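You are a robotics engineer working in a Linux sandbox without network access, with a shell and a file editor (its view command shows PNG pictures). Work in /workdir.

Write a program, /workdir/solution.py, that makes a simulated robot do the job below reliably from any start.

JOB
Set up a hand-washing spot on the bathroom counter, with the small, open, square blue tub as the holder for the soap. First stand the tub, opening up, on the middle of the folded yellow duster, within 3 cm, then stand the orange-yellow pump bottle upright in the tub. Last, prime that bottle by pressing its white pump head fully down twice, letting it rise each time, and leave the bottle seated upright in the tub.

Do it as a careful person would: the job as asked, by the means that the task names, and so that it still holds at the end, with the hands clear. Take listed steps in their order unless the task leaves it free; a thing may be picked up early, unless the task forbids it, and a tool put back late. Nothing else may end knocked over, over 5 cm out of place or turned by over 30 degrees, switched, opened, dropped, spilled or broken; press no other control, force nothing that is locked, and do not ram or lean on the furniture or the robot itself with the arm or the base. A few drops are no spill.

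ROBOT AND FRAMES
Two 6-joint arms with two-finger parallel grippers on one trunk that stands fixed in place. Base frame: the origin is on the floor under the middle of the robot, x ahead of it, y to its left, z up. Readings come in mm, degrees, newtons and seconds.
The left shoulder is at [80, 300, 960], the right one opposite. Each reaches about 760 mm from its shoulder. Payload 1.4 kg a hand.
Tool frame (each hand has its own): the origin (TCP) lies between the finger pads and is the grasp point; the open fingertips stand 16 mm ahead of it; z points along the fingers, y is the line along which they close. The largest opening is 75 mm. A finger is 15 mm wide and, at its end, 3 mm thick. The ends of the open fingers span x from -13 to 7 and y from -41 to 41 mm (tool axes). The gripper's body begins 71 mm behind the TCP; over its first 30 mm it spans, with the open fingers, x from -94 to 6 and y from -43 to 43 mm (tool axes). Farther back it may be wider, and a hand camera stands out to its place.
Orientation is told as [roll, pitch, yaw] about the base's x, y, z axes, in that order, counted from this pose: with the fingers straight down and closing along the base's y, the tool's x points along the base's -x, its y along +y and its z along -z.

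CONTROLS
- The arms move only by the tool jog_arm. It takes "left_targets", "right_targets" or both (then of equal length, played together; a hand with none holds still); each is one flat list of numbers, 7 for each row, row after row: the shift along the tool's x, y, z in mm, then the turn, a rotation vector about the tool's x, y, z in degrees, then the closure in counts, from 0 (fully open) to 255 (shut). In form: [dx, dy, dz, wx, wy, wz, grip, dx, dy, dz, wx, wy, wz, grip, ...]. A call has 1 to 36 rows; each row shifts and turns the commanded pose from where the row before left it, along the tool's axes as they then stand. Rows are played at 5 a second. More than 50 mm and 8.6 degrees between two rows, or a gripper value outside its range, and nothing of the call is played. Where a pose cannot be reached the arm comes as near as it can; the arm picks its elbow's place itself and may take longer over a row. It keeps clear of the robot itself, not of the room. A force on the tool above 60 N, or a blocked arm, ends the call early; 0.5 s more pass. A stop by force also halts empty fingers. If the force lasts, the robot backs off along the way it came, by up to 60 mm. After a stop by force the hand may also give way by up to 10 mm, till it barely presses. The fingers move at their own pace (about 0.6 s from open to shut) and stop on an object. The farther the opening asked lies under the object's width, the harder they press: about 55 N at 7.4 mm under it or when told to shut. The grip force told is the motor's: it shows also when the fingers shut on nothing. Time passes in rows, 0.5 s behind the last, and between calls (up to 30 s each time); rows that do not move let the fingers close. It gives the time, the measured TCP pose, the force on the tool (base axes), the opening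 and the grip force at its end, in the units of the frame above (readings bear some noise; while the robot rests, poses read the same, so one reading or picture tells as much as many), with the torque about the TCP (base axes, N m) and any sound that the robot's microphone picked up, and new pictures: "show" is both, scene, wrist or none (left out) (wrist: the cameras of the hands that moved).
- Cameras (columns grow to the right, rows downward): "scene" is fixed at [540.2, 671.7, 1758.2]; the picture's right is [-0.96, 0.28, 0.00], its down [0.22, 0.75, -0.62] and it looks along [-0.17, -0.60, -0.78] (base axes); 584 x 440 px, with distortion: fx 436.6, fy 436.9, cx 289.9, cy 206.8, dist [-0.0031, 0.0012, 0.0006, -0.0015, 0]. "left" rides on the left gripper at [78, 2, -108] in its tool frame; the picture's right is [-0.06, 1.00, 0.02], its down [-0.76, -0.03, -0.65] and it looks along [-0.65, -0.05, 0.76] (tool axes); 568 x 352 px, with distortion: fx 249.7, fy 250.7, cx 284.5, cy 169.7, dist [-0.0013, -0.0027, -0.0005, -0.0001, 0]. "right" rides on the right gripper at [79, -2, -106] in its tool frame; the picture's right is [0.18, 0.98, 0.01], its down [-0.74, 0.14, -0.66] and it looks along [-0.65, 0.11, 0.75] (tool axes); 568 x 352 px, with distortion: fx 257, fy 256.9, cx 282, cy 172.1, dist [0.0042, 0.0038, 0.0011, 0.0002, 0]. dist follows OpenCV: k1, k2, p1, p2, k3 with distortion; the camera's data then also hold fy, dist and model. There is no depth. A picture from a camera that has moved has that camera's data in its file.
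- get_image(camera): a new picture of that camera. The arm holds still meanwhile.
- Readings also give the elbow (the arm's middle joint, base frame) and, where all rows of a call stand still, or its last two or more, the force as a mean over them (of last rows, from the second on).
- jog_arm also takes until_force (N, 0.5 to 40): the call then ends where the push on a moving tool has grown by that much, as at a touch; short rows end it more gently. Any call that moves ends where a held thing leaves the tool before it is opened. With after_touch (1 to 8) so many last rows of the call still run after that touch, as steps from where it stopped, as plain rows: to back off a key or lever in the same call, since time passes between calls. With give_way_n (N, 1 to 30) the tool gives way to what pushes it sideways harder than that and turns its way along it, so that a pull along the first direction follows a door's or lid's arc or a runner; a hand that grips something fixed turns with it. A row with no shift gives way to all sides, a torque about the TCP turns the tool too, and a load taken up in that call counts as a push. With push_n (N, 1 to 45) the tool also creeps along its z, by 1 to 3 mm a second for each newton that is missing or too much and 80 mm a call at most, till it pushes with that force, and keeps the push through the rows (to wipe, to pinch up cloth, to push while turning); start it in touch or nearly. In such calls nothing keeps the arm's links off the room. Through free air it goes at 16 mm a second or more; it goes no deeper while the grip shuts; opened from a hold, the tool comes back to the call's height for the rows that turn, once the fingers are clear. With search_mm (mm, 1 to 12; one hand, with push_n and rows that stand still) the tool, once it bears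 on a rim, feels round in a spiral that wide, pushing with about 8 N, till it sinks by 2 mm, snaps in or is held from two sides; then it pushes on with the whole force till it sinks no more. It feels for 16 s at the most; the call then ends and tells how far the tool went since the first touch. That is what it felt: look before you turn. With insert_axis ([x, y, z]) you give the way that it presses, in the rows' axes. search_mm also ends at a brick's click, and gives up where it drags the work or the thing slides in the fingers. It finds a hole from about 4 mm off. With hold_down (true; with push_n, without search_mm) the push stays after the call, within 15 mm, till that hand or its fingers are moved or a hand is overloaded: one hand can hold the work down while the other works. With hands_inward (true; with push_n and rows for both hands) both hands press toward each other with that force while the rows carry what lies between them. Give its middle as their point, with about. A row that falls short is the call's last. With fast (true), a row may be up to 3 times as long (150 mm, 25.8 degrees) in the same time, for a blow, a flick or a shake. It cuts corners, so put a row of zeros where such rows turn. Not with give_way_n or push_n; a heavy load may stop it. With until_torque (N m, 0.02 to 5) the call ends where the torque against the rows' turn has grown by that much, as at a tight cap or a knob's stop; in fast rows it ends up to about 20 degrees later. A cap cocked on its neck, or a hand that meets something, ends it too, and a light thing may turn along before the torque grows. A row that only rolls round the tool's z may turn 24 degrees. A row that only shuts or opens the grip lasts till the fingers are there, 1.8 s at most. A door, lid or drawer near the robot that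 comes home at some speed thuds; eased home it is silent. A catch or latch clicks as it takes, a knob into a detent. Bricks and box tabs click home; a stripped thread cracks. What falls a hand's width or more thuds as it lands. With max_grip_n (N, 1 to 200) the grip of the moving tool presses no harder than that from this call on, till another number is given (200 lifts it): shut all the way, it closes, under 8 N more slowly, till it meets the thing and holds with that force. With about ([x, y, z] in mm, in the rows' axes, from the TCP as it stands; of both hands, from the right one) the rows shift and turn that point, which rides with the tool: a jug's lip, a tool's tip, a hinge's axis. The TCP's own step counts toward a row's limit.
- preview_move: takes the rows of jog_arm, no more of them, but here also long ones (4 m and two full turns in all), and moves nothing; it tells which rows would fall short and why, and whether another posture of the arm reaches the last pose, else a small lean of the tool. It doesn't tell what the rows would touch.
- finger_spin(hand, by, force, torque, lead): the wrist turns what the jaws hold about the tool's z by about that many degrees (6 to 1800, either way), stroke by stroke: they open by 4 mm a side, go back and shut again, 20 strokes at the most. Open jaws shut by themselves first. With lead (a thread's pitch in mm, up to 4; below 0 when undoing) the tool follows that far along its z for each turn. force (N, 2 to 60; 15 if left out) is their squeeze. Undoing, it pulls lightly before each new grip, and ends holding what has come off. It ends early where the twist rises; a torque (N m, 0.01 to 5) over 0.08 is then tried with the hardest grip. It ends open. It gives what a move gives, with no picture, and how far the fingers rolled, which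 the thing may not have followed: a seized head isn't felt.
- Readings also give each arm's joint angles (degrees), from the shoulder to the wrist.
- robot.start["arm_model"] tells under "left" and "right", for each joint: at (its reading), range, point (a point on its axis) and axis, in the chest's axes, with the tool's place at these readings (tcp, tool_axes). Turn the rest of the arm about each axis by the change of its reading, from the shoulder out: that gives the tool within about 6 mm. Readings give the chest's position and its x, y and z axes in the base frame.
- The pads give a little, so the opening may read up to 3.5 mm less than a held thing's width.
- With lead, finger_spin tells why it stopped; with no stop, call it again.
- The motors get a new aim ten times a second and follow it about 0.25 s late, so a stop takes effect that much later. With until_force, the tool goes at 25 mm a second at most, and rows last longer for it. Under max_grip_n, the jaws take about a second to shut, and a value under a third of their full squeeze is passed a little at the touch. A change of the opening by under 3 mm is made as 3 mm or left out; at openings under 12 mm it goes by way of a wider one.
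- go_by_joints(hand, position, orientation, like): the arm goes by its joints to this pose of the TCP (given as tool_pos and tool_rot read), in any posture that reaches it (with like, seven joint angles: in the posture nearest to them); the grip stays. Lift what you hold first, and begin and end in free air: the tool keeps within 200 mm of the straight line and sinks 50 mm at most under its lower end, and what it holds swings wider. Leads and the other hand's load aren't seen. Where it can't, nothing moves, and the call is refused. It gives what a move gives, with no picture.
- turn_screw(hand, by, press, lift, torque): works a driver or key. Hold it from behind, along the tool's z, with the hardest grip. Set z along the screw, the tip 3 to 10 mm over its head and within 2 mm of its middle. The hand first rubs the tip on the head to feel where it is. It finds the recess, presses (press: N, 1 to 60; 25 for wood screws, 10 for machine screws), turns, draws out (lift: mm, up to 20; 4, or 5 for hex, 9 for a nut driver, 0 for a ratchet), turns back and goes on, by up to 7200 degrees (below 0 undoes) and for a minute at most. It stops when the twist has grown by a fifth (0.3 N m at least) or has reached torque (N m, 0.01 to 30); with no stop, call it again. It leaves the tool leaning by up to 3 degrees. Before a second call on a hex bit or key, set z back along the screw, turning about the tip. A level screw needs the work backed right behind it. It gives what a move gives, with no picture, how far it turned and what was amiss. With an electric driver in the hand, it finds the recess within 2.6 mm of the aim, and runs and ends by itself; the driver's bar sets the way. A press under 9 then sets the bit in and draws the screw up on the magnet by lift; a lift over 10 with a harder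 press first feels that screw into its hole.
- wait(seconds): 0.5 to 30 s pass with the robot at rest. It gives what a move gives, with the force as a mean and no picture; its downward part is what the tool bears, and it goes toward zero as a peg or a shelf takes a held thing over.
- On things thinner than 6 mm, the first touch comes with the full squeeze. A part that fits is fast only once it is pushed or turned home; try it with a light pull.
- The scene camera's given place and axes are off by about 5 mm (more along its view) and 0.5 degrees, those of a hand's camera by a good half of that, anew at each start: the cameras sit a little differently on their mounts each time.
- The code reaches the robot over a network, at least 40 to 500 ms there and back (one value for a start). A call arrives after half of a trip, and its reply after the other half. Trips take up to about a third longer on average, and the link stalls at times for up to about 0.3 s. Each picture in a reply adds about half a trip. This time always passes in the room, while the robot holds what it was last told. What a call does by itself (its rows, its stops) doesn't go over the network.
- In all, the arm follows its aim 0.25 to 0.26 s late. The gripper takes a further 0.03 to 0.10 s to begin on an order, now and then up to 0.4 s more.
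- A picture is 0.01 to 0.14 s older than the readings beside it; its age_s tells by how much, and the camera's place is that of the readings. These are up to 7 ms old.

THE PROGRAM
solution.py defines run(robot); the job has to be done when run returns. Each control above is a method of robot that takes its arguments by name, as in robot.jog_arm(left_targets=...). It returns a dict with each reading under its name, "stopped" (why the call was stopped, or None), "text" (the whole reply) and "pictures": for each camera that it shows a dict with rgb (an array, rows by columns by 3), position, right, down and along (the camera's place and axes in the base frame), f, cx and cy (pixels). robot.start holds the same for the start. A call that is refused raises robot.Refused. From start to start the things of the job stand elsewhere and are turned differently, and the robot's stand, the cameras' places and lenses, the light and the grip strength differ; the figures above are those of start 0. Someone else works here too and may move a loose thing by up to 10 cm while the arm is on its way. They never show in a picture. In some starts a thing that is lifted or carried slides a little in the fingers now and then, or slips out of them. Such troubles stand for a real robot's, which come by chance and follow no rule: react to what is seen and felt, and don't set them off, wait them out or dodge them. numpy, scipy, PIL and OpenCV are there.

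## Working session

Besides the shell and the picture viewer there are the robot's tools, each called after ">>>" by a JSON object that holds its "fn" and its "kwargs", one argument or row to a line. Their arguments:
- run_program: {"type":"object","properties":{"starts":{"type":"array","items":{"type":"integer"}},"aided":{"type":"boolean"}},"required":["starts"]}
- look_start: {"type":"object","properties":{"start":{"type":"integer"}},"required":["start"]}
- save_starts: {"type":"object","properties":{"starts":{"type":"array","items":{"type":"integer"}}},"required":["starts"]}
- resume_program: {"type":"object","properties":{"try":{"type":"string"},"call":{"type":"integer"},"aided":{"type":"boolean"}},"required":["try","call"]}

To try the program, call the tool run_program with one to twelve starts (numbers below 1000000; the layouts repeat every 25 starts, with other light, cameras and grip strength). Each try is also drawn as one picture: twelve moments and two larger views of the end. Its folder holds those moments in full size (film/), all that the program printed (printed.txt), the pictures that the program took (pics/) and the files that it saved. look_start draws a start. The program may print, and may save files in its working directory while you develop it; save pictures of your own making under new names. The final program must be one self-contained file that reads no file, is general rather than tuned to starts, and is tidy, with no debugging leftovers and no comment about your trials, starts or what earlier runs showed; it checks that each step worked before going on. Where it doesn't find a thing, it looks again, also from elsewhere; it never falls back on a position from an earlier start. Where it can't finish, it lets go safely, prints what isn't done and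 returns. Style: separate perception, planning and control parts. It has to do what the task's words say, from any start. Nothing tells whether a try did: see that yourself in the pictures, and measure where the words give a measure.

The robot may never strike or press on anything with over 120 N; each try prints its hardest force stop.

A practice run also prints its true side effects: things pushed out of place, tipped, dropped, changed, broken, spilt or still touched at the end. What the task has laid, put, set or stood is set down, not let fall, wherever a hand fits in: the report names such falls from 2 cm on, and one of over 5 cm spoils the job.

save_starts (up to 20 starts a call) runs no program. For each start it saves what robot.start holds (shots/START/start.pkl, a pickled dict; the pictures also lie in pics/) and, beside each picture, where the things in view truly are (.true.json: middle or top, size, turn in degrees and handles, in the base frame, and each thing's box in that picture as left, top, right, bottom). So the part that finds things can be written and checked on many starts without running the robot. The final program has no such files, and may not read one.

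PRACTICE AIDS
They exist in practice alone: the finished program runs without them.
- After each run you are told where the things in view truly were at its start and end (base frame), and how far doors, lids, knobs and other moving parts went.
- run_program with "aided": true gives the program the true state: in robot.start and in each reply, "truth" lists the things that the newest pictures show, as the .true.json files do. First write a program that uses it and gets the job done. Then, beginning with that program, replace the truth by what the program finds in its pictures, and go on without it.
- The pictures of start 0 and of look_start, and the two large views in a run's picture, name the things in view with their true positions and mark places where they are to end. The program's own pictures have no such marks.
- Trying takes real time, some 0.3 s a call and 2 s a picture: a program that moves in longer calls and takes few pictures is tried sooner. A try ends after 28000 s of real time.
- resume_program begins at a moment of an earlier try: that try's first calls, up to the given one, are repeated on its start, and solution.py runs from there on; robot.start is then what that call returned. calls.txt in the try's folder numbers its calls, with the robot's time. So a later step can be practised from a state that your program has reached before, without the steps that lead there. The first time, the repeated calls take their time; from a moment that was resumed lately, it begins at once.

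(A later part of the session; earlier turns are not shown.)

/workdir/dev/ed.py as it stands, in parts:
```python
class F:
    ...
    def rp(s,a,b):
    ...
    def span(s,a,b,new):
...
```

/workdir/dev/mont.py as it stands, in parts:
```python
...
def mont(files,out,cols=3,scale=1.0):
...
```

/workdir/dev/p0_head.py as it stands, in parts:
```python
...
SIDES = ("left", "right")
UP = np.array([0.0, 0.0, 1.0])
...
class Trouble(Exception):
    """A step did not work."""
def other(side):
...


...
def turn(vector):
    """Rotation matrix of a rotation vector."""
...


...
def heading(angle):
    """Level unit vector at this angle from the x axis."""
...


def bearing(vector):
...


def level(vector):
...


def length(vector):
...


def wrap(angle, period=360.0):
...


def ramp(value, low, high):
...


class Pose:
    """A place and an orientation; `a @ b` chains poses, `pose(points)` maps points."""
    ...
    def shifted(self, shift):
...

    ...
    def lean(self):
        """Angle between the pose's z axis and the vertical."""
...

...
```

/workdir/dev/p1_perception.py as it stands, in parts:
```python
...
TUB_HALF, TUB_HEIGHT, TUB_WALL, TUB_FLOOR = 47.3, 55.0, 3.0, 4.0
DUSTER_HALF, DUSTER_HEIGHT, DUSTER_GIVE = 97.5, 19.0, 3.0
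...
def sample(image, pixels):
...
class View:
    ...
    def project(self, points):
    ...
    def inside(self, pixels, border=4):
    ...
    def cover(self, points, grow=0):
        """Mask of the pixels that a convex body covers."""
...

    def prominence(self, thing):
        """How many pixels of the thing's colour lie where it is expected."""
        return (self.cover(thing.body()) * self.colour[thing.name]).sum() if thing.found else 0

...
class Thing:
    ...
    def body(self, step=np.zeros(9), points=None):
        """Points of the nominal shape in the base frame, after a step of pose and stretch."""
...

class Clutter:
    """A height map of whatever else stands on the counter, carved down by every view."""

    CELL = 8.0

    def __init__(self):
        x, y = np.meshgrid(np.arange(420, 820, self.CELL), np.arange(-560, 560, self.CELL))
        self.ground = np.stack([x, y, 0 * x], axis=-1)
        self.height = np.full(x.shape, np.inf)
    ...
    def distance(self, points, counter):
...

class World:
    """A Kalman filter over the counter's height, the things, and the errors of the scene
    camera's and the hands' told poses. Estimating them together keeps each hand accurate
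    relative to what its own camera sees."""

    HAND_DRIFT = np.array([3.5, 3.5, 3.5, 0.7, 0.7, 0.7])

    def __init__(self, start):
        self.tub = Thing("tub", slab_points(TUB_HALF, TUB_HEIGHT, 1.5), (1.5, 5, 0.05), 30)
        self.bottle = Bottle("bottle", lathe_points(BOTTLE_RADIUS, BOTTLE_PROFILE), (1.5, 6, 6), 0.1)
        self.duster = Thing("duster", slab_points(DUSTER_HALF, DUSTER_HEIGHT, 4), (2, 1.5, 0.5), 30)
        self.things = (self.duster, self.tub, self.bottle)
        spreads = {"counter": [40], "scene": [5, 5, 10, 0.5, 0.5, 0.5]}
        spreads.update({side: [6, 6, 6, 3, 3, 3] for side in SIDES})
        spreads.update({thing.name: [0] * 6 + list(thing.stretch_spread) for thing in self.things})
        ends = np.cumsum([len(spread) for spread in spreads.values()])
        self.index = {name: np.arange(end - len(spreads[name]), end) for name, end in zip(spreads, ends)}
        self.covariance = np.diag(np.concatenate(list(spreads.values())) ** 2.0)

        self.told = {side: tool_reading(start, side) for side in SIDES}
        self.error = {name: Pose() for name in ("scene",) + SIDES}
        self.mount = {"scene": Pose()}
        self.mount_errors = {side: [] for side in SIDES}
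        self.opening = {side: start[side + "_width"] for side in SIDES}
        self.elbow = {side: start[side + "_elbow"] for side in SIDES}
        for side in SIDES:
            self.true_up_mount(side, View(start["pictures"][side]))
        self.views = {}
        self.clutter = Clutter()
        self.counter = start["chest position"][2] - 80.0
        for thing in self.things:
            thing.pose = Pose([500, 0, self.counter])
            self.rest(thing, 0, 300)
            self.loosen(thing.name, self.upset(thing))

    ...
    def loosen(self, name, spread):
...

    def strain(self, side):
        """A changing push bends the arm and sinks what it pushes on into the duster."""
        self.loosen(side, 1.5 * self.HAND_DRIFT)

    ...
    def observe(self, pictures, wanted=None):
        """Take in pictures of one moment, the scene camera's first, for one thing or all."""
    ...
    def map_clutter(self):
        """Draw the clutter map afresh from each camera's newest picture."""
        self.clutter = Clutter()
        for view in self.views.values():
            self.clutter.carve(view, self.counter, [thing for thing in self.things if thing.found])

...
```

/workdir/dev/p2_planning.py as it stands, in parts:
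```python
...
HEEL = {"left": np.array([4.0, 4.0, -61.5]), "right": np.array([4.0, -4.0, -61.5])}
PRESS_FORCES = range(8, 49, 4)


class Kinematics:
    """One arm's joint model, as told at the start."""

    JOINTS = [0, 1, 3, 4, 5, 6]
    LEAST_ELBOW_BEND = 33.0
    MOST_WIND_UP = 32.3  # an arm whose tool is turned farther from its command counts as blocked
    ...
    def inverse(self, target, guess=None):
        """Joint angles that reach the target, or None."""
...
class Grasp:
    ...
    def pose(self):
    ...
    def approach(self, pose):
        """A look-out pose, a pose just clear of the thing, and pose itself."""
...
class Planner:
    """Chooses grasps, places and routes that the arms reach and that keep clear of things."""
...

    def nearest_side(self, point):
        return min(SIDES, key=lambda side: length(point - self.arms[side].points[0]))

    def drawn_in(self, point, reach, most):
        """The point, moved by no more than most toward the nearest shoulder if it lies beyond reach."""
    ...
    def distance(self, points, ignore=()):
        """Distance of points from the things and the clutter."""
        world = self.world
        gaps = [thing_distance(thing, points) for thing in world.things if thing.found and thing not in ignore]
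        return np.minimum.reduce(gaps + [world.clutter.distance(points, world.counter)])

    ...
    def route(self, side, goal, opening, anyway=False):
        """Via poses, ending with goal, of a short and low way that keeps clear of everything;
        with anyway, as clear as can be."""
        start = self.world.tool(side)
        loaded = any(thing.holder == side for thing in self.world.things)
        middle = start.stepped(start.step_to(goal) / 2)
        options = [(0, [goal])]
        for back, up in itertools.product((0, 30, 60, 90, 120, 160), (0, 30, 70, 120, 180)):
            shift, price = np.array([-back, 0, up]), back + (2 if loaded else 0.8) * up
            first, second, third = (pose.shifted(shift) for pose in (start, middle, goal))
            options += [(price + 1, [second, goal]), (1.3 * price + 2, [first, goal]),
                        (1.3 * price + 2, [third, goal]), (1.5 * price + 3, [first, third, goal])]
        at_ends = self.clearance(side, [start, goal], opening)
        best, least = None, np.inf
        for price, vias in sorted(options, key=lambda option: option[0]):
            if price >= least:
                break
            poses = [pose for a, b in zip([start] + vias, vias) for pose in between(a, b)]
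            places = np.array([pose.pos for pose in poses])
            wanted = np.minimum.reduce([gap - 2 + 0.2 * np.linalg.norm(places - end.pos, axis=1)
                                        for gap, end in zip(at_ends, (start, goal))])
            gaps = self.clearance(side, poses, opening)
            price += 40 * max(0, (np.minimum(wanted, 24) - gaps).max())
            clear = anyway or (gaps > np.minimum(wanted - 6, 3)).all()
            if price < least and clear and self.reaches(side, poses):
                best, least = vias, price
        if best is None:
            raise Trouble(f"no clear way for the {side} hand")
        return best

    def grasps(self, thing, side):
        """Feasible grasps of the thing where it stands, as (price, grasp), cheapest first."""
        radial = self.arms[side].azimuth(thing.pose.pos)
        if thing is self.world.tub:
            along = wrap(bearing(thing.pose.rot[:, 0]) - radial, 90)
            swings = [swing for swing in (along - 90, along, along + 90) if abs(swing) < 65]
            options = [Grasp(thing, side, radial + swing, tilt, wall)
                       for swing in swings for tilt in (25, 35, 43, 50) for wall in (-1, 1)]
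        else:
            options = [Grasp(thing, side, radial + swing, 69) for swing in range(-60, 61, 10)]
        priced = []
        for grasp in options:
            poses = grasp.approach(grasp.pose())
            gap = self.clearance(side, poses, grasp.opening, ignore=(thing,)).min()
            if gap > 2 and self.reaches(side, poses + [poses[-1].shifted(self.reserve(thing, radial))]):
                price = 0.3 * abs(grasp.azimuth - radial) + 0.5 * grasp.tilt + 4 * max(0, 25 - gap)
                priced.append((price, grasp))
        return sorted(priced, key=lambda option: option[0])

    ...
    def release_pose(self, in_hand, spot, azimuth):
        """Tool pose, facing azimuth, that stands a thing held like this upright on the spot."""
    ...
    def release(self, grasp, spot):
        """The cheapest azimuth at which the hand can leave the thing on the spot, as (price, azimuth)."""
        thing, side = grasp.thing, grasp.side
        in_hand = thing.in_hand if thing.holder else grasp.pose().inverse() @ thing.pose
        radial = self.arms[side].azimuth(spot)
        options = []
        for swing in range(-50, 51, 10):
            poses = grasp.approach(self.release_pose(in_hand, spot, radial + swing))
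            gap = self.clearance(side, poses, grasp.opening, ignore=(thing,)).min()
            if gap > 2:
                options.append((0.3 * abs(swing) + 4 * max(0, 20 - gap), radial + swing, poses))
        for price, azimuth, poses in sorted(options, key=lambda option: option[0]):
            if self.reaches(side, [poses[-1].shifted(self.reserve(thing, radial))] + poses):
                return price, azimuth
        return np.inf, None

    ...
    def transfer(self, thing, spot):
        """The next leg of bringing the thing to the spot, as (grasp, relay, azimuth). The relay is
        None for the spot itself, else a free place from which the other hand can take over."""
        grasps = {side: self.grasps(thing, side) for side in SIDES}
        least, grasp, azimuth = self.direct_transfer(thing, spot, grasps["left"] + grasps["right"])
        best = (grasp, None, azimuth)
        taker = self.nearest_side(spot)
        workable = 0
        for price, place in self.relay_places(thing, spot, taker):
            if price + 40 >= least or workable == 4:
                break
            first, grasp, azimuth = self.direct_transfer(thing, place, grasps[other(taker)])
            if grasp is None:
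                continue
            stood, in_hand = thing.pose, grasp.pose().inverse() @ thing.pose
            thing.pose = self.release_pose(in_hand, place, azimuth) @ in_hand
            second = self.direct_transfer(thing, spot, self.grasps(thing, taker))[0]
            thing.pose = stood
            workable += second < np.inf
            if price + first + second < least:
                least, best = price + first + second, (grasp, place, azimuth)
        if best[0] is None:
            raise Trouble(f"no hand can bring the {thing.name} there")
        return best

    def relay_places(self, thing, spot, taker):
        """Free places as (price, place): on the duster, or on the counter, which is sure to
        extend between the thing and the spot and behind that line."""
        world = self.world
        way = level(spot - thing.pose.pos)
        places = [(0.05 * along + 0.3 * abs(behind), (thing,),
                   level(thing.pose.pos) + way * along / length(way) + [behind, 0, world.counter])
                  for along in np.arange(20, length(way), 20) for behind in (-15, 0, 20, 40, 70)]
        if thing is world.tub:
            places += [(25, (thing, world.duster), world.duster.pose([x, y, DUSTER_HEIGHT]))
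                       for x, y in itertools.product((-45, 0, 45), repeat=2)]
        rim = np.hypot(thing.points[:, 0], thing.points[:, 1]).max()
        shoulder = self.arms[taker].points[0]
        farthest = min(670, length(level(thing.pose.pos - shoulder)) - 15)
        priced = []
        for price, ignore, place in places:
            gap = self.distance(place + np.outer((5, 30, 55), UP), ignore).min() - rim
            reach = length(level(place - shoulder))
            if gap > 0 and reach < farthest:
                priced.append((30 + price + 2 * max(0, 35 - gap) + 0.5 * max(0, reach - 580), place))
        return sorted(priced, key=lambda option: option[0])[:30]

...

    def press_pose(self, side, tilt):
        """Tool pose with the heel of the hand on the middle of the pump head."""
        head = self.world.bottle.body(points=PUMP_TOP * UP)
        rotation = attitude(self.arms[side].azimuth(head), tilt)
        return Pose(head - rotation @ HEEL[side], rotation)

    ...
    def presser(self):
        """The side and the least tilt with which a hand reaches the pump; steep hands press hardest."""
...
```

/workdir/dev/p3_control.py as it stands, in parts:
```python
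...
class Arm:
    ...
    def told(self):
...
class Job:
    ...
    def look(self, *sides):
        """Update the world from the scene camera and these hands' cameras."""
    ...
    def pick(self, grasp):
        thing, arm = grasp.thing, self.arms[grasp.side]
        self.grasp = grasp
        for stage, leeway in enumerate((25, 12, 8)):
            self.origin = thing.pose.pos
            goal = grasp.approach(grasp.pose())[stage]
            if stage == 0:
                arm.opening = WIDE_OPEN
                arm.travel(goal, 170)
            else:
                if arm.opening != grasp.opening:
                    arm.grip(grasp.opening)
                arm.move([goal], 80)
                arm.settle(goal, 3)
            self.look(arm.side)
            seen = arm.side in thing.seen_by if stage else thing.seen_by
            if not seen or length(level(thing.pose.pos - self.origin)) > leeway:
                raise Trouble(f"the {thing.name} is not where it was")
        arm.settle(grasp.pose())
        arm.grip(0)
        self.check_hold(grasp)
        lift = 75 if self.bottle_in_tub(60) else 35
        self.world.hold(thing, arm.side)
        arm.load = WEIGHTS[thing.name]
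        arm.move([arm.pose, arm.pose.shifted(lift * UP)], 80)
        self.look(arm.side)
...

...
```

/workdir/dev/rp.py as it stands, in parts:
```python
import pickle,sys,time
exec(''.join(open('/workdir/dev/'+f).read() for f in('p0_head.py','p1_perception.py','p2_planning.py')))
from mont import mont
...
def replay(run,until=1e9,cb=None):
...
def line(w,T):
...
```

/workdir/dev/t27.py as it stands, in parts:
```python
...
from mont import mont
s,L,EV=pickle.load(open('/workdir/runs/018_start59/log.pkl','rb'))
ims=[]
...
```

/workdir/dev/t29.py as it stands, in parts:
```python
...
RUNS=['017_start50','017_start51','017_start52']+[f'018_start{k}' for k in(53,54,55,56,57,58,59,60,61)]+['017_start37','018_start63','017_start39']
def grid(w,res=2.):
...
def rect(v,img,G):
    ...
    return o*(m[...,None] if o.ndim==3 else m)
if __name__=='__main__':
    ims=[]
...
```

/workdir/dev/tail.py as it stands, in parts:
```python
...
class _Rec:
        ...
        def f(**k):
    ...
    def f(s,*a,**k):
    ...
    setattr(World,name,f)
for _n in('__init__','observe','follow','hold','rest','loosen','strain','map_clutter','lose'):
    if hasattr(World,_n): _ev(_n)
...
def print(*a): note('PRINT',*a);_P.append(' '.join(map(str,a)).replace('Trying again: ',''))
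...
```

View /workdir/v/m.png

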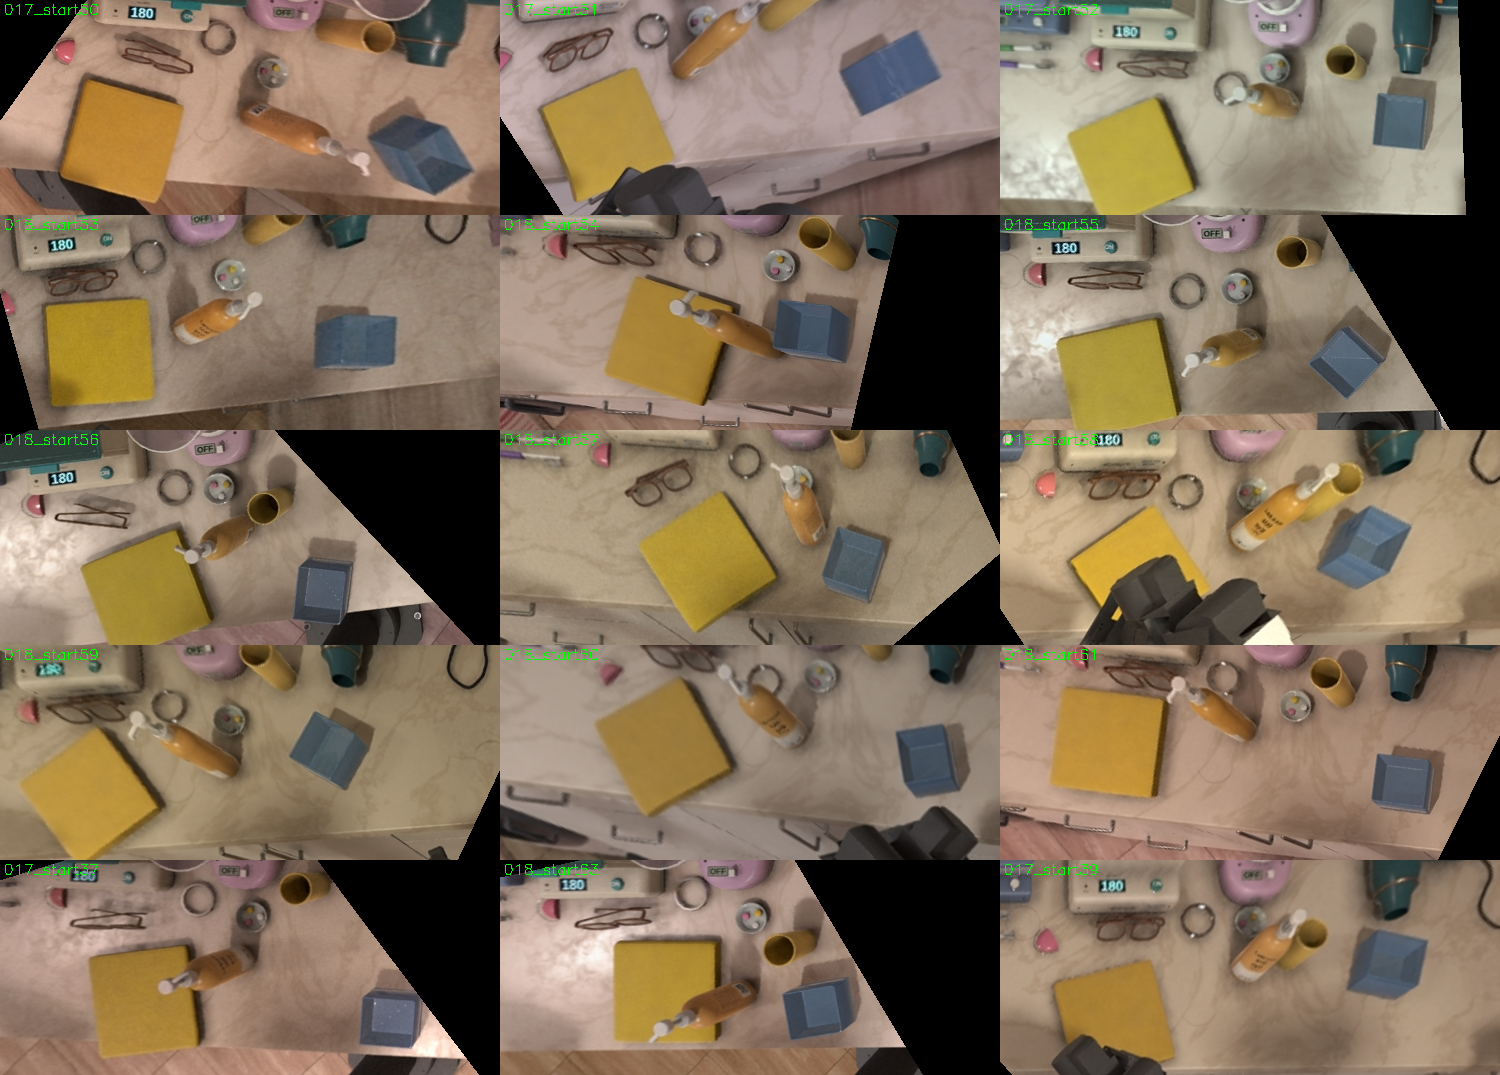

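```bash
cd /workdir/dev; nproc; free -g | head -2; cat > mc.py <<'E'
# Monte Carlo of the planner alone: python mc.py N [seed]
from t29 import *
from multiprocessing import Pool
# front edge (x at y=+400, x at y=-300) read off the top views
EDGE={50:(420,370),51:(385,475),52:(335,335),53:(355,420),54:(392,375),55:(345,370),56:(335,415),57:(425,360),58:(380,390),59:(375,415),60:(470,390),61:(440,385),37:(400,385),63:(380,385),39:(345,345)}
def edge(k,y): a,b=EDGE[k];return b+(a-b)*(y+300)/700
def rim(t): return np.hypot(t.points[:,0],t.points[:,1]).max()
def shove(w,P,k,t,most,rng,least=0):
    old=t.pose
    for _ in range(200):
        t.pose=Pose(old.pos+rng.uniform(least,most)*heading(rng.uniform(0,360)),turn([0,0,rng.uniform(-45,45)])@old.rot)
        pts=t.body();pts=pts[pts[:,2]<w.counter+60]+3*UP
        if P.distance(pts,(t,)).min()>6 and t.pose.pos[0]>edge(k,t.pose.pos[1])+(85 if t is w.duster else 55) and t.pose.pos[0]<(540 if t is w.duster else 640): return
    t.pose=old
def chain(w,P,out):
    park={s:w.told[s] for s in SIDES}
    def spot(t): return P.drawn_in(w.duster.pose(DUSTER_HEIGHT*UP),485,16) if t is w.tub else P.drawn_in(w.tub.pose(TUB_FLOOR*UP),0,5)
    for t in (w.tub,w.bottle):
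        for leg in range(4):
            g,relay,az=P.transfer(t,spot(t));pl=spot(t) if relay is None else relay
            out.append(f'{t.name[0]}{g.side[0]}'+('' if relay is None else str(relay[:2].round().astype(int).tolist())))
            if relay is not None: RL.append(relay)
            P.route(g.side,g.approach(g.pose())[0],75)
            w.told[g.side]=g.pose()@w.error[g.side].inverse();t.holder=g.side;t.in_hand=g.pose().inverse()@t.pose
            w.told[g.side]=w.told[g.side].shifted(35*UP)
            goal=P.release_pose(t.in_hand,pl,az)
            try: P.route(g.side,goal.shifted((28 if t is w.tub or relay is not None else 74)*UP),3 if g.wall else 55)
            finally: t.holder=None;w.told.update(park)
            t.pose=goal@t.in_hand
            if relay is None: break
        else: raise Trouble('too many legs')
    P.presser()
def work(a):
    global RL
    r,n,seed=a;k=int(r.split('start')[1]);s,w=replay(r,5);w.map_clutter();P=Planner(s,w);rng=np.random.default_rng(k+1000*seed);res=[]
    base={t:t.pose for t in w.things}
    for i in range(n):
        for t in w.things: t.pose=base[t]
        shove(w,P,k,w.duster,25,rng);shove(w,P,k,w.bottle,40,rng);shove(w,P,k,w.tub,30,rng)
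        if hasattr(w,'stands'): w.stands=[t.pose.pos for t in w.things]
        who=(w.tub,w.tub,w.bottle,None)[i%4]
        if who: shove(w,P,k,who,100,rng,40)
        desc=f"{k} {i} d{w.duster.pose.pos[:2].round()} b{w.bottle.pose.pos[:2].round()} t{w.tub.pose.pos[:2].round()} {wrap(bearing(w.tub.pose.rot[:,0]),90):.0f}"
        out=[];t0=time.process_time();RL=[]
        try: chain(w,P,out);e=None
        except Trouble as x: e=str(x)
        res.append((desc,out,e,time.process_time()-t0,min([p[0]-edge(k,p[1]) for p in RL],default=999)))
    return res
if __name__=='__main__':
    n=int(sys.argv[1]);seed=int(sys.argv[2]) if len(sys.argv)>2 else 0
    with Pool() as p: R=sum(p.map(work,[(r,n,seed) for r in RUNS],1),[])
    bad=[x for x in R if x[2]]
    for x in bad[:40]: print(x[0],x[1],x[2])
    print('fail',len(bad),'/',len(R),'legs',np.bincount([len(x[1]) for x in R if not x[2]]),'cpu mean/max',np.mean([x[3] for x in R]).round(1),np.max([x[3] for x in R]).round(1),'edge margins',np.sort([x[4] for x in R])[:8].round())
E
time OMP_NUM_THREADS=1 python mc.py 16
```

```text
2
               total        used        free      shared  buff/cache   available
Mem:               3           0           2           0           1           3
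54 14 d[505. 140.] b[438. -19.] t[ 513. -129.] 10 ['tr'] no clear way for the right hand
55 1 d[443. 279.] b[478.   5.] t[ 524. -132.] -2 [] no hand can bring the tub there
58 1 d[474. 248.] b[549.  48.] t[ 562. -232.] 3 [] no hand can bring the tub there
fail 3 / 240 legs [  0   0  79 158] cpu mean/max 2.0 6.7 edge margins [30. 40. 40. 42. 43. 53. 57. 57.]
real	4m20.360s
user	8m0.305s
sys	0m0.707s
```

```bash
cd /workdir/dev; cat > t30.py <<'E'
from t29 import *
from mc import edge,EDGE
def front(w):
    xs,ys=np.arange(300,520,2.),np.arange(-400,401,20.)
    slopes=np.arange(-0.2,0.201,0.01)
    S,X,Y=np.meshgrid(slopes,xs,ys,indexing='ij')
    pts=np.stack([X+S*Y,Y,0*X+w.counter],-1).reshape(-1,3);tot=0;each={}
    for n,v in w.views.items():
        px=v.project(pts).reshape(-1,len(ys),2)
        known=np.maximum.reduce([cv2.dilate(np.float32(v.robot),np.ones((7,7)))]+[v.cover(t.body(),5) for t in w.things])
        ok=(v.inside(px)&(sample(known,px)<0.3)).reshape(X.shape)
        li=sample(v.light,px).reshape(X.shape)
        st=np.clip(np.roll(li,-2,1)-np.roll(li,2,1),-0.08,0.08)*ok;st[:,:2]=0;st[:,-2:]=0
        sc=np.float32(st.sum(2)/(ok.sum(2)+8));each[n]=sc
        tot=tot+cv2.dilate(np.abs(sc),np.ones((3,7)))
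    i,j=np.unravel_index(cv2.GaussianBlur(tot,(3,3),0).argmax(),tot.shape)
    return xs[j],slopes[i],each
if __name__=='__main__':
    ims=[]
    for r in RUNS:
        s,w=replay(r,5);k=int(r.split('start')[1]);x,sl,each=front(w)
        print(r,x,round(sl,2),'true',edge(k,0).__round__(),round((EDGE[k][0]-EDGE[k][1])/700,2),{n[0]:(300+2*int(e.argmax()%e.shape[1]),round(float(e.max()),3)) for n,e in each.items()})
        if k in(50,52,57,58,60):
          for n,v in w.views.items():
            im=np.uint8(v.rgb[...,::-1]).copy();ys=np.arange(-400,401,20.)
            for p in v.project(np.c_[x+sl*ys,ys,0*ys+w.counter]): cv2.circle(im,tuple(np.int32(np.clip(p,-999,999))),1,(0,0,255),-1)
            ims.append(im if n=='scene' else im[::-1,::-1])
    mont([cv2.resize(np.ascontiguousarray(i),None,fx=.75,fy=.75) for i in ims],'/workdir/v/m.png',3)
E
OMP_NUM_THREADS=1 python t30.py
```

```text
017_start50 380.0 0.08 true 391 0.07 {'s': (384, 0.063), 'l': (382, 0.062), 'r': (380, 0.062)}
017_start51 446.0 -0.11 true 436 -0.13 {'s': (450, 0.061), 'l': (446, 0.063), 'r': (444, 0.062)}
017_start52 344.0 0.04 true 335 0.0 {'s': (342, 0.063), 'l': (340, 0.065), 'r': (348, 0.062)}
018_start53 378.0 -0.12 true 392 -0.09 {'s': (380, 0.067), 'l': (382, 0.061), 'r': (382, 0.067)}
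018_start54 382.0 0.02 true 382 0.02 {'s': (346, 0.043), 'l': (386, 0.064), 'r': (378, 0.065)}
018_start55 362.0 -0.03 true 359 -0.04 {'s': (350, 0.026), 'l': (356, 0.062), 'r': (360, 0.061)}
018_start56 372.0 -0.12 true 381 -0.11 {'s': (398, 0.04), 'l': (376, 0.061), 'r': (374, 0.06)}
018_start57 386.0 0.06 true 388 0.09 {'s': (390, 0.061), 'l': (382, 0.062), 'r': (384, 0.063)}
018_start58 360.0 -0.01 true 386 -0.01 {'s': (362, 0.043), 'l': (364, 0.064), 'r': (356, 0.061)}
018_start59 376.0 -0.08 true 398 -0.06 {'s': (370, 0.062), 'l': (380, 0.063), 'r': (380, 0.064)}
018_start60 422.0 0.12 true 424 0.11 {'s': (426, 0.056), 'l': (422, 0.062), 'r': (418, 0.063)}
018_start61 392.0 0.11 true 409 0.08 {'s': (344, 0.059), 'l': (396, 0.067), 'r': (392, 0.067)}
017_start37 364.0 0.05 true 391 0.02 {'s': (370, 0.022), 'l': (356, 0.06), 'r': (370, 0.061)}
018_start63 374.0 -0.01 true 383 -0.01 {'s': (378, 0.043), 'l': (368, 0.061), 'r': (378, 0.062)}
017_start39 346.0 -0.01 true 345 0.0 {'s': (340, 0.059), 'l': (346, 0.058), 'r': (350, 0.062)}
```

View /workdir/v/m.png

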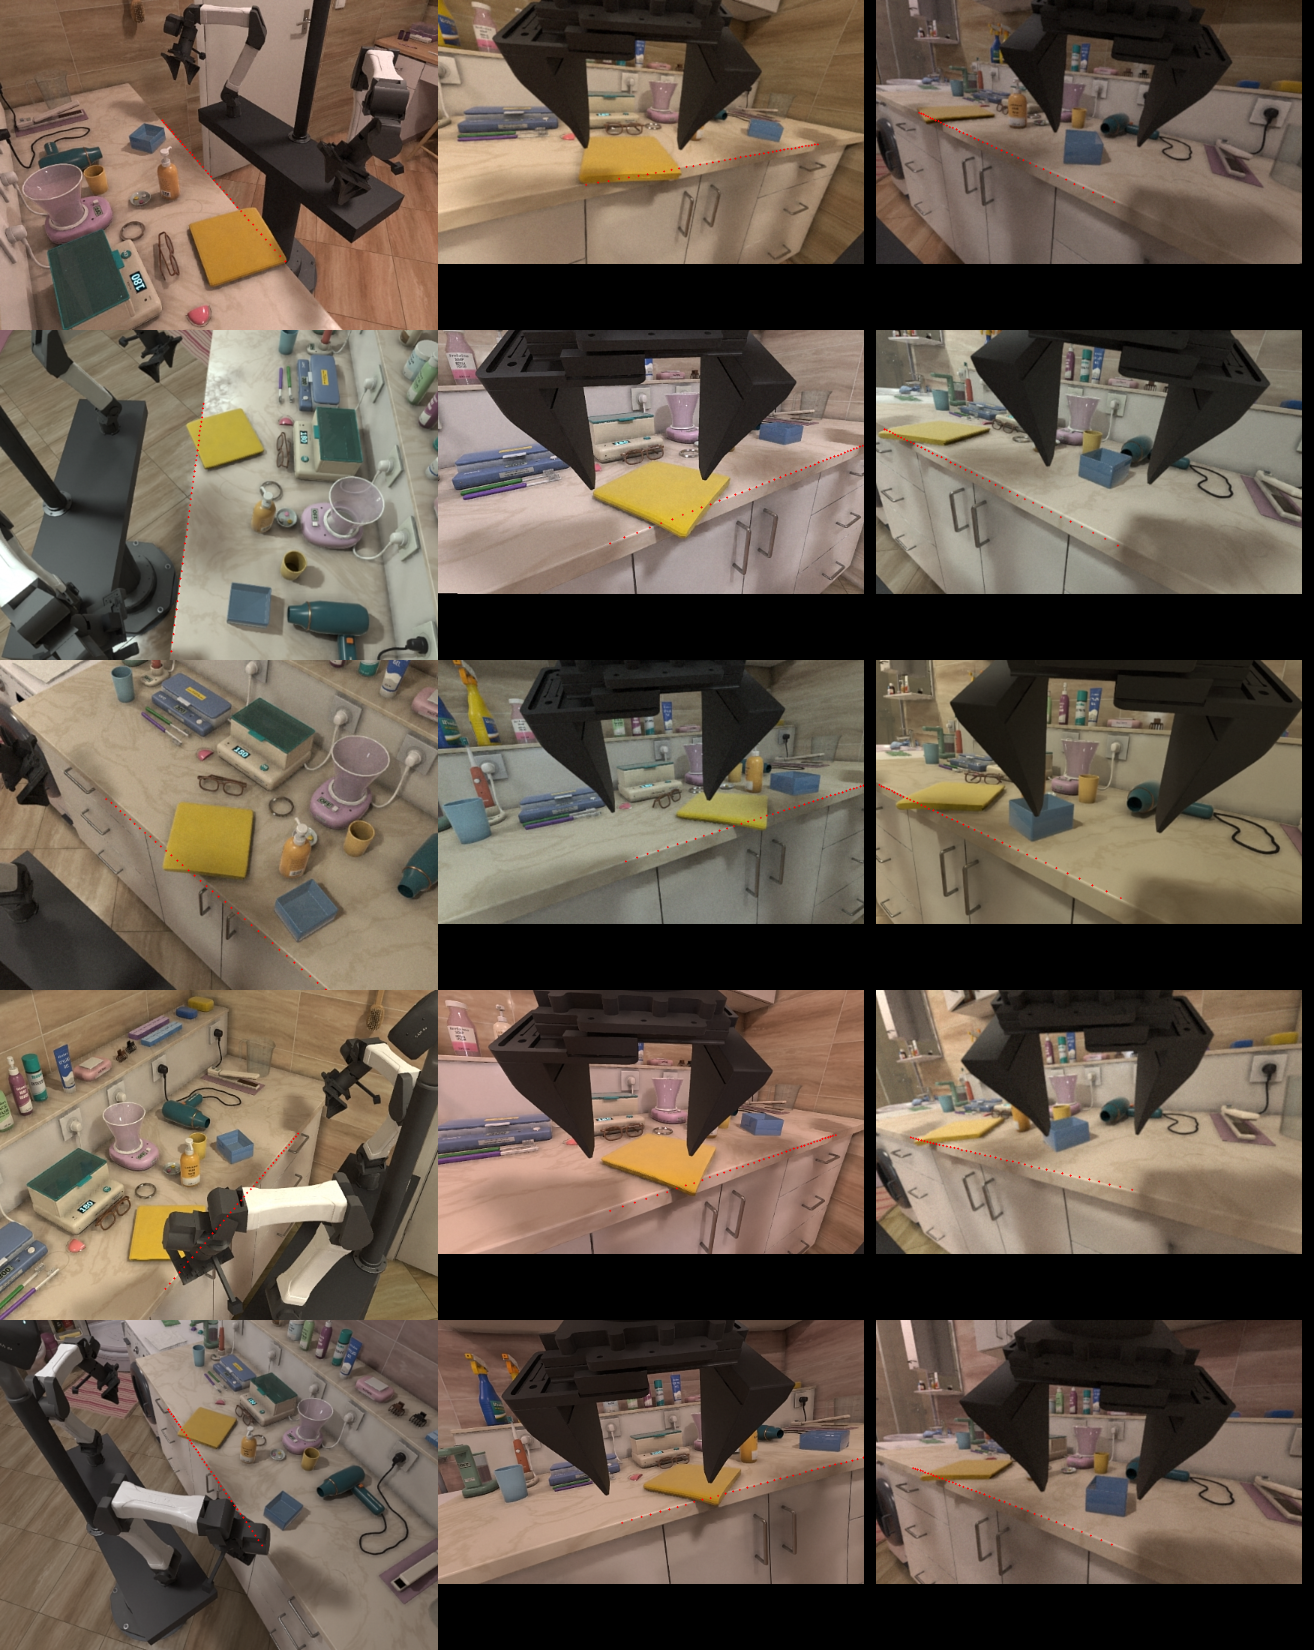

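```bash
cd /workdir/dev; cp p1_perception.py p1_v2.py; cp p2_planning.py p2_v2.py; cp p3_control.py p3_v2.py; cat > e11.py <<'E'
from ed import F
with F('p1_perception.py') as f:
    f.span('class Clutter:','class World:','''class Worktop:
    """The counter's front edge, and a height map of whatever else stands on the counter."""

    CELL = 8.0

    def __init__(self):
        x, y = np.meshgrid(np.arange(420, 820, self.CELL), np.arange(-560, 560, self.CELL))
        self.ground = np.stack([x, y, 0 * x], axis=-1)
        self.height = np.full(x.shape, np.inf)
        self.lines = np.array(list(itertools.product(range(290, 520, 2), np.arange(-0.2, 0.201, 0.01))))
        self.votes = np.zeros(len(self.lines))
        self.tree = None

    def add(self, view, counter, things):
        known = np.maximum.reduce([view.robot] + [view.cover(thing.body(), 3) for thing in things])
        self.carve(view, counter, known)
        self.vote(view, counter, known)

    def carve(self, view, counter, known):
        """Cut the map down to what is coloured unlike the counter, or is low and shows fine detail."""
        occupied = np.maximum(ramp(view.tint, 0.1, 0.18), known)
        heights = np.arange(4, 130, self.CELL)
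        points = (self.ground.reshape(-1, 1, 3) + np.outer(counter + heights, UP)).reshape(-1, 3)
        pixels = view.project(points).reshape(-1, len(heights), 2)
        solid = (sample(occupied, pixels) > 0.5) | ~view.inside(pixels)
        littered = sample(view.detail(), pixels[:, :1])[:, 0] > 0.3
        height = np.maximum(np.cumprod(solid, axis=1).sum(1), littered) * self.CELL
        ahead = view.pose.inverse()(points[::len(heights)])[:, 2] > 20
        seen = ahead & view.inside(pixels[:, 0]) & (sample(known, pixels[:, :1])[:, 0] < 0.3)
        self.height = np.minimum(self.height, np.where(seen, height, np.inf).reshape(self.height.shape))
        self.tree = None

    def vote(self, view, counter, known):
        """Favour the lines in the counter's plane behind which the picture grows lighter."""
        y = np.arange(-400, 401, 20.0)
        x = self.lines[:, :1] + self.lines[:, 1:] * y
        points = np.stack(np.broadcast_arrays(x, y, counter), axis=-1).reshape(-1, 3)
        before, behind = (view.project(points + [shift, 0, 0]).reshape(*x.shape, 2) for shift in (-7, 7))
        seen = view.inside(before) & (np.maximum(sample(known, before), sample(known, behind)) < 0.3)
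        rise = np.clip(sample(view.light, behind) - sample(view.light, before), -0.12, 0.12)
        self.votes += (rise * seen).sum(1) / (seen.sum(1) + 8)

    def depth(self, point):
        """How far a point lies behind the front edge."""
        middle, slope = self.lines[self.votes.argmax()]
        return point[0] - middle - slope * point[1]

    def distance(self, points, counter):
        if self.tree is None:
            height = np.float32(np.where(np.isfinite(self.height), self.height, 0))
            height = cv2.morphologyEx(height, cv2.MORPH_OPEN, cv2.getStructuringElement(cv2.MORPH_CROSS, (3, 3)))
            layers = [self.ground[height > z] + z * UP for z in np.arange(4, 130, self.CELL)]
            self.tree = cKDTree(np.concatenate(layers + [-1e4 * UP[None]]))
        return self.tree.query(points - counter * UP, distance_upper_bound=120)[0] - self.CELL / 2


''')
    f.rp('''    def prominence(self, thing):''','''    def detail(self):
        """The contrast of thin streaks and specks near each pixel; the edges of shadows don't count."""
        window = np.ones((7, 7), np.uint8)
        closed, opened = (cv2.morphologyEx(self.light, kind, window) for kind in (cv2.MORPH_CLOSE, cv2.MORPH_OPEN))
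        return cv2.dilate(closed - opened, window)

    def prominence(self, thing):''')
    f.rp('''        self.clutter = Clutter()
        self.counter''','''        self.worktop = Worktop()
        self.counter''')
    f.rp('''        """Draw the clutter map afresh from each camera's newest picture."""
        self.clutter = Clutter()''','''        """Draw the map of the worktop afresh from each camera's newest picture."""
        self.worktop = Worktop()''')
    f.rp('self.clutter.carve(','self.worktop.add(')
with F('p2_planning.py') as f:
    f.rp('world.clutter.distance','world.worktop.distance')
E
python e11.py; cat ed.py; cat > t31.py <<'E'
from t29 import *
from mc import edge
ims=[]
for r in RUNS:
    s,w=replay(r,5);t0=time.time();w.map_clutter();dt=time.time()-t0;v=w.views['scene'];G=grid(w);k=int(r.split('start')[1])
    im=np.uint8(rect(v,v.rgb,G))[...,::-1].copy();cv2.putText(im,r,(3,14),0,0.5,(0,255,0),1)
    for z,c in((5,(0,255,0)),(30,(0,0,255))):
        d=w.worktop.distance(G.reshape(-1,3)+z*UP,w.counter).reshape(G.shape[:2])
        cs,_=cv2.findContours(np.uint8(d<3),cv2.RETR_LIST,cv2.CHAIN_APPROX_NONE);cv2.drawContours(im,cs,-1,c,1)
    im[np.abs(w.worktop.depth(G.transpose(2,0,1)))<1]=(255,0,0);ims.append(im)
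    print(k,w.worktop.lines[w.worktop.votes.argmax()]*[1,100],round(w.worktop.votes.max(),2),round(dt,2),end=' | ')
mont(ims,'/workdir/v/m.png',3)
E
OMP_NUM_THREADS=1 python t31.py
```

```text
class F:
    def __init__(s,f): s.f='/workdir/dev/'+f;s.s=open(s.f).read()
    def __enter__(s): return s
    def __exit__(s,t,*a):
        if t is None: open(s.f,'w').write(s.s)
    def rp(s,a,b):
        assert s.s.count(a)==1,(s.s.count(a),a)
        s.s=s.s.replace(a,b)
    def span(s,a,b,new):
        i=s.s.index(a);j=s.s.index(b,i+1) if b else len(s.s);s.s=s.s[:i]+new+s.s[j:]
50 [382.   7.] 0.28 0.12 | 51 [448. -10.] 0.28 0.1 | 52 [344.   4.] 0.26 0.1 | 53 [382. -13.] 0.28 0.1 | 54 [382.   4.] 0.18 0.1 | 55 [358.  -3.] 0.18 0.1 | 56 [374. -12.] 0.21 0.11 | 57 [386.   7.] 0.25 0.1 | 58 [360.  -1.] 0.18 0.1 | 59 [376.  -7.] 0.2 0.11 | 60 [424.  12.] 0.25 0.1 | 61 [390.  10.] 0.25 0.1 | 37 [366.   3.] 0.11 0.1 | 63 [374.  -1.] 0.19 0.1 | 39 [344.  -2.] 0.21 0.1 | 
```

View /workdir/v/m.png

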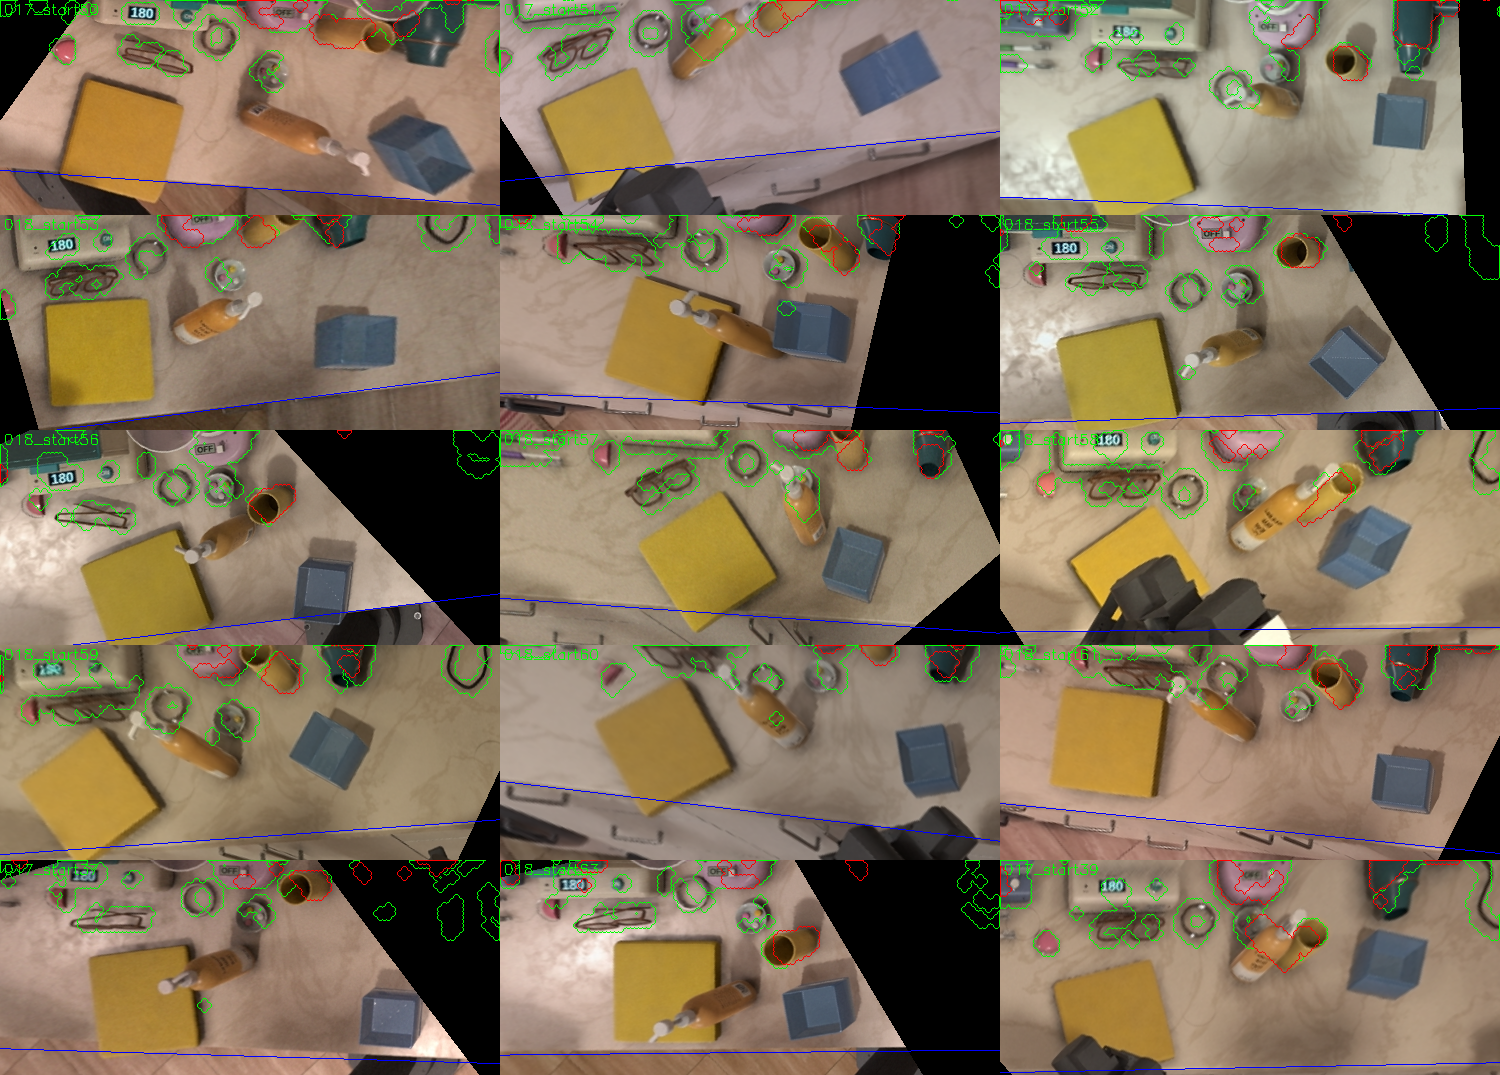

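```bash
cd /workdir/dev; cat > e12.py <<'E'
from ed import F
with F('p1_perception.py') as f:
    f.rp("self.votes += (rise * seen).sum(1) / (seen.sum(1) + 8)","self.votes += np.maximum((rise * seen).sum(1), 0) / (seen.sum(1) + 8)")
with F('p2_planning.py') as f:
    f.rp('''        for price, place in self.relay_places(thing, spot, taker):
            if price + 40 >= least or workable == 4:''','''        for price, place in self.relay_places(thing, taker):
            if price + 40 >= least or workable == 6:''')
    f.span('    def relay_places(','    def press_pose(','''    def reach(self, side, point):
        return length(level(point - self.arms[side].points[0]))

    def room(self, thing, place, ignore=()):
        """The gap that the thing would keep all round if it stood at the place."""
        rim = np.hypot(thing.points[:, 0], thing.points[:, 1]).max()
        return self.distance(place + np.outer((5, 30, 55), UP), (thing, *ignore)).min() - rim

    def free_places(self, thing, origin):
        """Places on the counter for the thing, as (price, place); the cheap ones lie near origin
        and well away from other things and from the edge."""
        for x, y in itertools.product(range(400, 660, 25), range(-420, 421, 30)):
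            place = np.array([x, y, self.world.counter])
            depth = self.world.worktop.depth(place)
            if depth > 70 and (gap := self.room(thing, place)) > 0:
                yield 0.1 * length(level(place - origin)) + 2 * max(0, 35 - gap) + max(0, 105 - depth), place

    def relay_places(self, thing, taker):
        """Free places within both arms' reach, as (price, place), cheapest first; for the tub these
        include the duster."""
        duster, origin = self.world.duster, thing.pose.pos
        places = list(self.free_places(thing, origin))
        if thing is self.world.tub:
            for x, y in itertools.product((-45, 0, 45), repeat=2):
                place = duster.pose([x, y, DUSTER_HEIGHT])
                if (gap := self.room(thing, place, (duster,))) > 0:
                    places.append((25 + 2 * max(0, 35 - gap), place))
        priced = []
        for price, place in places:
            giving, taking = self.reach(other(taker), place), self.reach(taker, place)
            if giving < 720 and taking < min(670, self.reach(taker, origin) - 15):
                priced.append((30 + price + 0.5 * max(0, taking - 580), place))
        return sorted(priced, key=lambda option: option[0])

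    def refuge(self, grasp, origin):
        """A free place near origin, and an azimuth, to put the grasped thing aside."""
        places = [(price + 0.3 * length(level(place - origin)), place)
                  for price, place in self.free_places(grasp.thing, origin) if self.reach(grasp.side, place) < 720]
        for _, place in sorted(places, key=lambda option: option[0]):
            azimuth = self.release(grasp, place)[1]
            if azimuth is not None:
                return place, azimuth
        raise Trouble(f"there is no room to set the {grasp.thing.name} down")

''')
    f.rp('''        return min(SIDES, key=lambda side: length(point - self.arms[side].points[0]))''','''        return min(SIDES, key=lambda side: self.reach(side, point))''')
    f.rp('''    def reach(self, side, point):
        return length(level(point - self.arms[side].points[0]))

''','')
    f.rp('''    def nearest_side(self''','''    def reach(self, side, point):
        """How far out from the shoulder a point lies."""
        return length(level(point - self.arms[side].points[0]))

    def nearest_side(self''')
    f.rp("itertools.product((0, 30, 60, 90, 120, 160), (0, 30, 70, 120, 180))","itertools.product((0, 30, 60, 90, 120, 160, 200), (0, 30, 70, 120, 180))")
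with F('mc.py') as f:
    f.span('EDGE=','def rim','''EDGE={50:(382,7),51:(448,-10),52:(344,4),53:(382,-13),54:(382,4),55:(358,-3),56:(374,-12),57:(386,7),58:(360,-1),59:(376,-7),60:(424,12),61:(390,10),37:(366,3),63:(374,-1),39:(344,-2)}
def edge(k,y): a,b=EDGE[k];return a+b*y/100
''')
E
python e12.py; time OMP_NUM_THREADS=1 python mc.py 16
```

```text
fail 0 / 240 legs [  0   0  80 160] cpu mean/max 2.1 6.5 edge margins [26. 26. 27. 33. 34. 35. 39. 41.]
real	4m31.562s
user	8m27.316s
sys	0m1.331s
```

```bash
cd /workdir/dev; cat > e13.py <<'E'
from ed import F
with F('p2_planning.py') as f:
    f.span('    def room(self','    def refuge(','''    def crampedness(self, thing, place, ignore=()):
        """The price of standing the thing at a place near other things or the counter's edge."""
        rim = np.hypot(thing.points[:, 0], thing.points[:, 1]).max()
        gap = self.distance(place + np.outer((5, 30, 55), UP), (thing, *ignore)).min() - rim
        depth = self.world.worktop.depth(place)
        return 2 * max(0, 35 - gap) + max(0, 105 - depth) if gap > 0 and depth > 70 else np.inf

    def counter_places(self, thing, origin, per_mm):
        """Places on the counter for the thing, as (price, place), dearer with the distance from origin."""
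        places = np.array(list(itertools.product(range(400, 660, 25), range(-420, 421, 30), [self.world.counter])))
        return [(self.crampedness(thing, place) + per_mm * length(level(place - origin)), place) for place in places]

    def relay_places(self, thing, taker):
        """Free places within both arms' reach, as (price, place), cheapest first; for the tub these
        include the duster."""
        duster, origin = self.world.duster, thing.pose.pos
        places = self.counter_places(thing, origin, 0.1)
        if thing is self.world.tub:
            places += [(25 + self.crampedness(thing, place, (duster,)), place)
                       for place in duster.pose(list(itertools.product((-45, 0, 45), (-45, 0, 45), [DUSTER_HEIGHT])))]
        farthest = min(670, self.reach(taker, origin) - 15)
        return cheapest_first((30 + price + 0.5 * max(0, self.reach(taker, place) - 580), place)
                              for price, place in places
                              if self.reach(taker, place) < farthest and self.reach(other(taker), place) < ARM_REACH)

''')
    f.span('        places = [(price + 0.3 * length(level(place - origin)), place)','        raise Trouble(f"there is no room','''        for _, place in cheapest_first(self.counter_places(grasp.thing, origin, 0.4)):
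            azimuth = self.release(grasp, place)[1] if self.reach(grasp.side, place) < ARM_REACH else None
            if azimuth is not None:
                return place, azimuth
''')
    f.rp('''PRESS_FORCES = range(8, 49, 4)
''','''PRESS_FORCES = range(8, 49, 4)
ARM_REACH = 720.0


def cheapest_first(options):
    """Those options, each led by its price, that are possible at all, in the order of their prices."""
    return sorted((option for option in options if option[0] < np.inf), key=lambda option: option[0])
''')
    f.rp("for price, vias in sorted(options, key=lambda option: option[0]):","for price, vias in cheapest_first(options):")
    f.rp('''                priced.append((price, grasp))
        return sorted(priced, key=lambda option: option[0])''','''                priced.append((price, grasp))
        return cheapest_first(priced)''')
    f.rp("for price, azimuth, poses in sorted(options, key=lambda option: option[0]):","for price, azimuth, poses in cheapest_first(options):")
with F('p3_control.py') as f:
    f.rp('''            self.look(arm.side)
            seen = arm.side in thing.seen_by if stage else thing.seen_by
''','''            self.look(arm.side)
            if stage and arm.side not in thing.seen_by:
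                self.world.unsettle(thing)
                self.look(*SIDES)
            seen = arm.side in thing.seen_by if stage else thing.seen_by
''')
with F('p1_perception.py') as f:
    f.rp('''    def strain(self, side):''','''    def unsettle(self, thing):
        """The thing may stand a little askew, on something low."""
        self.loosen(thing.name, [5, 5, 4, 5, 5, 0.1 * thing.yaw_spread])

    def strain(self, side):''')
with F('tail.py') as f: f.rp("'strain',","'strain','unsettle',")
E
python e13.py; grep -n "sorted(" p2_planning.py; cat > t32.py <<'E'
from rp import *
s,L,EV=pickle.load(open('/workdir/runs/018_start59/log.pkl','rb'))
s,w=replay('018_start59',84);print(line(w,w.T))
p=[a[0] for i,n,a,T in EV if i==84 and n=='observe'][0]
w.unsettle(w.tub);w.observe(p);print(line(w,w.T),w.tub.pose.lean())
w.observe(p);print(line(w,w.T),w.tub.pose.lean())
E
python t32.py; python t28.py 018_start59 12 2>&1 | tail -3; sh build.sh tail.py
```

```text
18:    return sorted((option for option in options if option[0] < np.inf), key=lambda option: option[0])
z891 | d ls  l0 e[-5 -1  3] | t s   l0 e[-1  3 -1] | b ls  l0 e[-2 -1  4]
z891 | d ls  l0 e[-5 -1  3] | t ls  l4 e[-4 -1  4] | b ls  l0 e[-2 -1  4] 3.625223089580081
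z891 | d ls  l0 e[-5 -1  3] | t ls  l4 e[-4 -2  4] | b ls  l0 e[-2 -1  4] 3.83391928303928
    for price,pl in P.relay_places(w.tub,spot,'left'):
                    ~~~~~~~~~~~~~~^^^^^^^^^^^^^^^^^^^
TypeError: Planner.relay_places() takes 3 positional arguments but 4 were given
```

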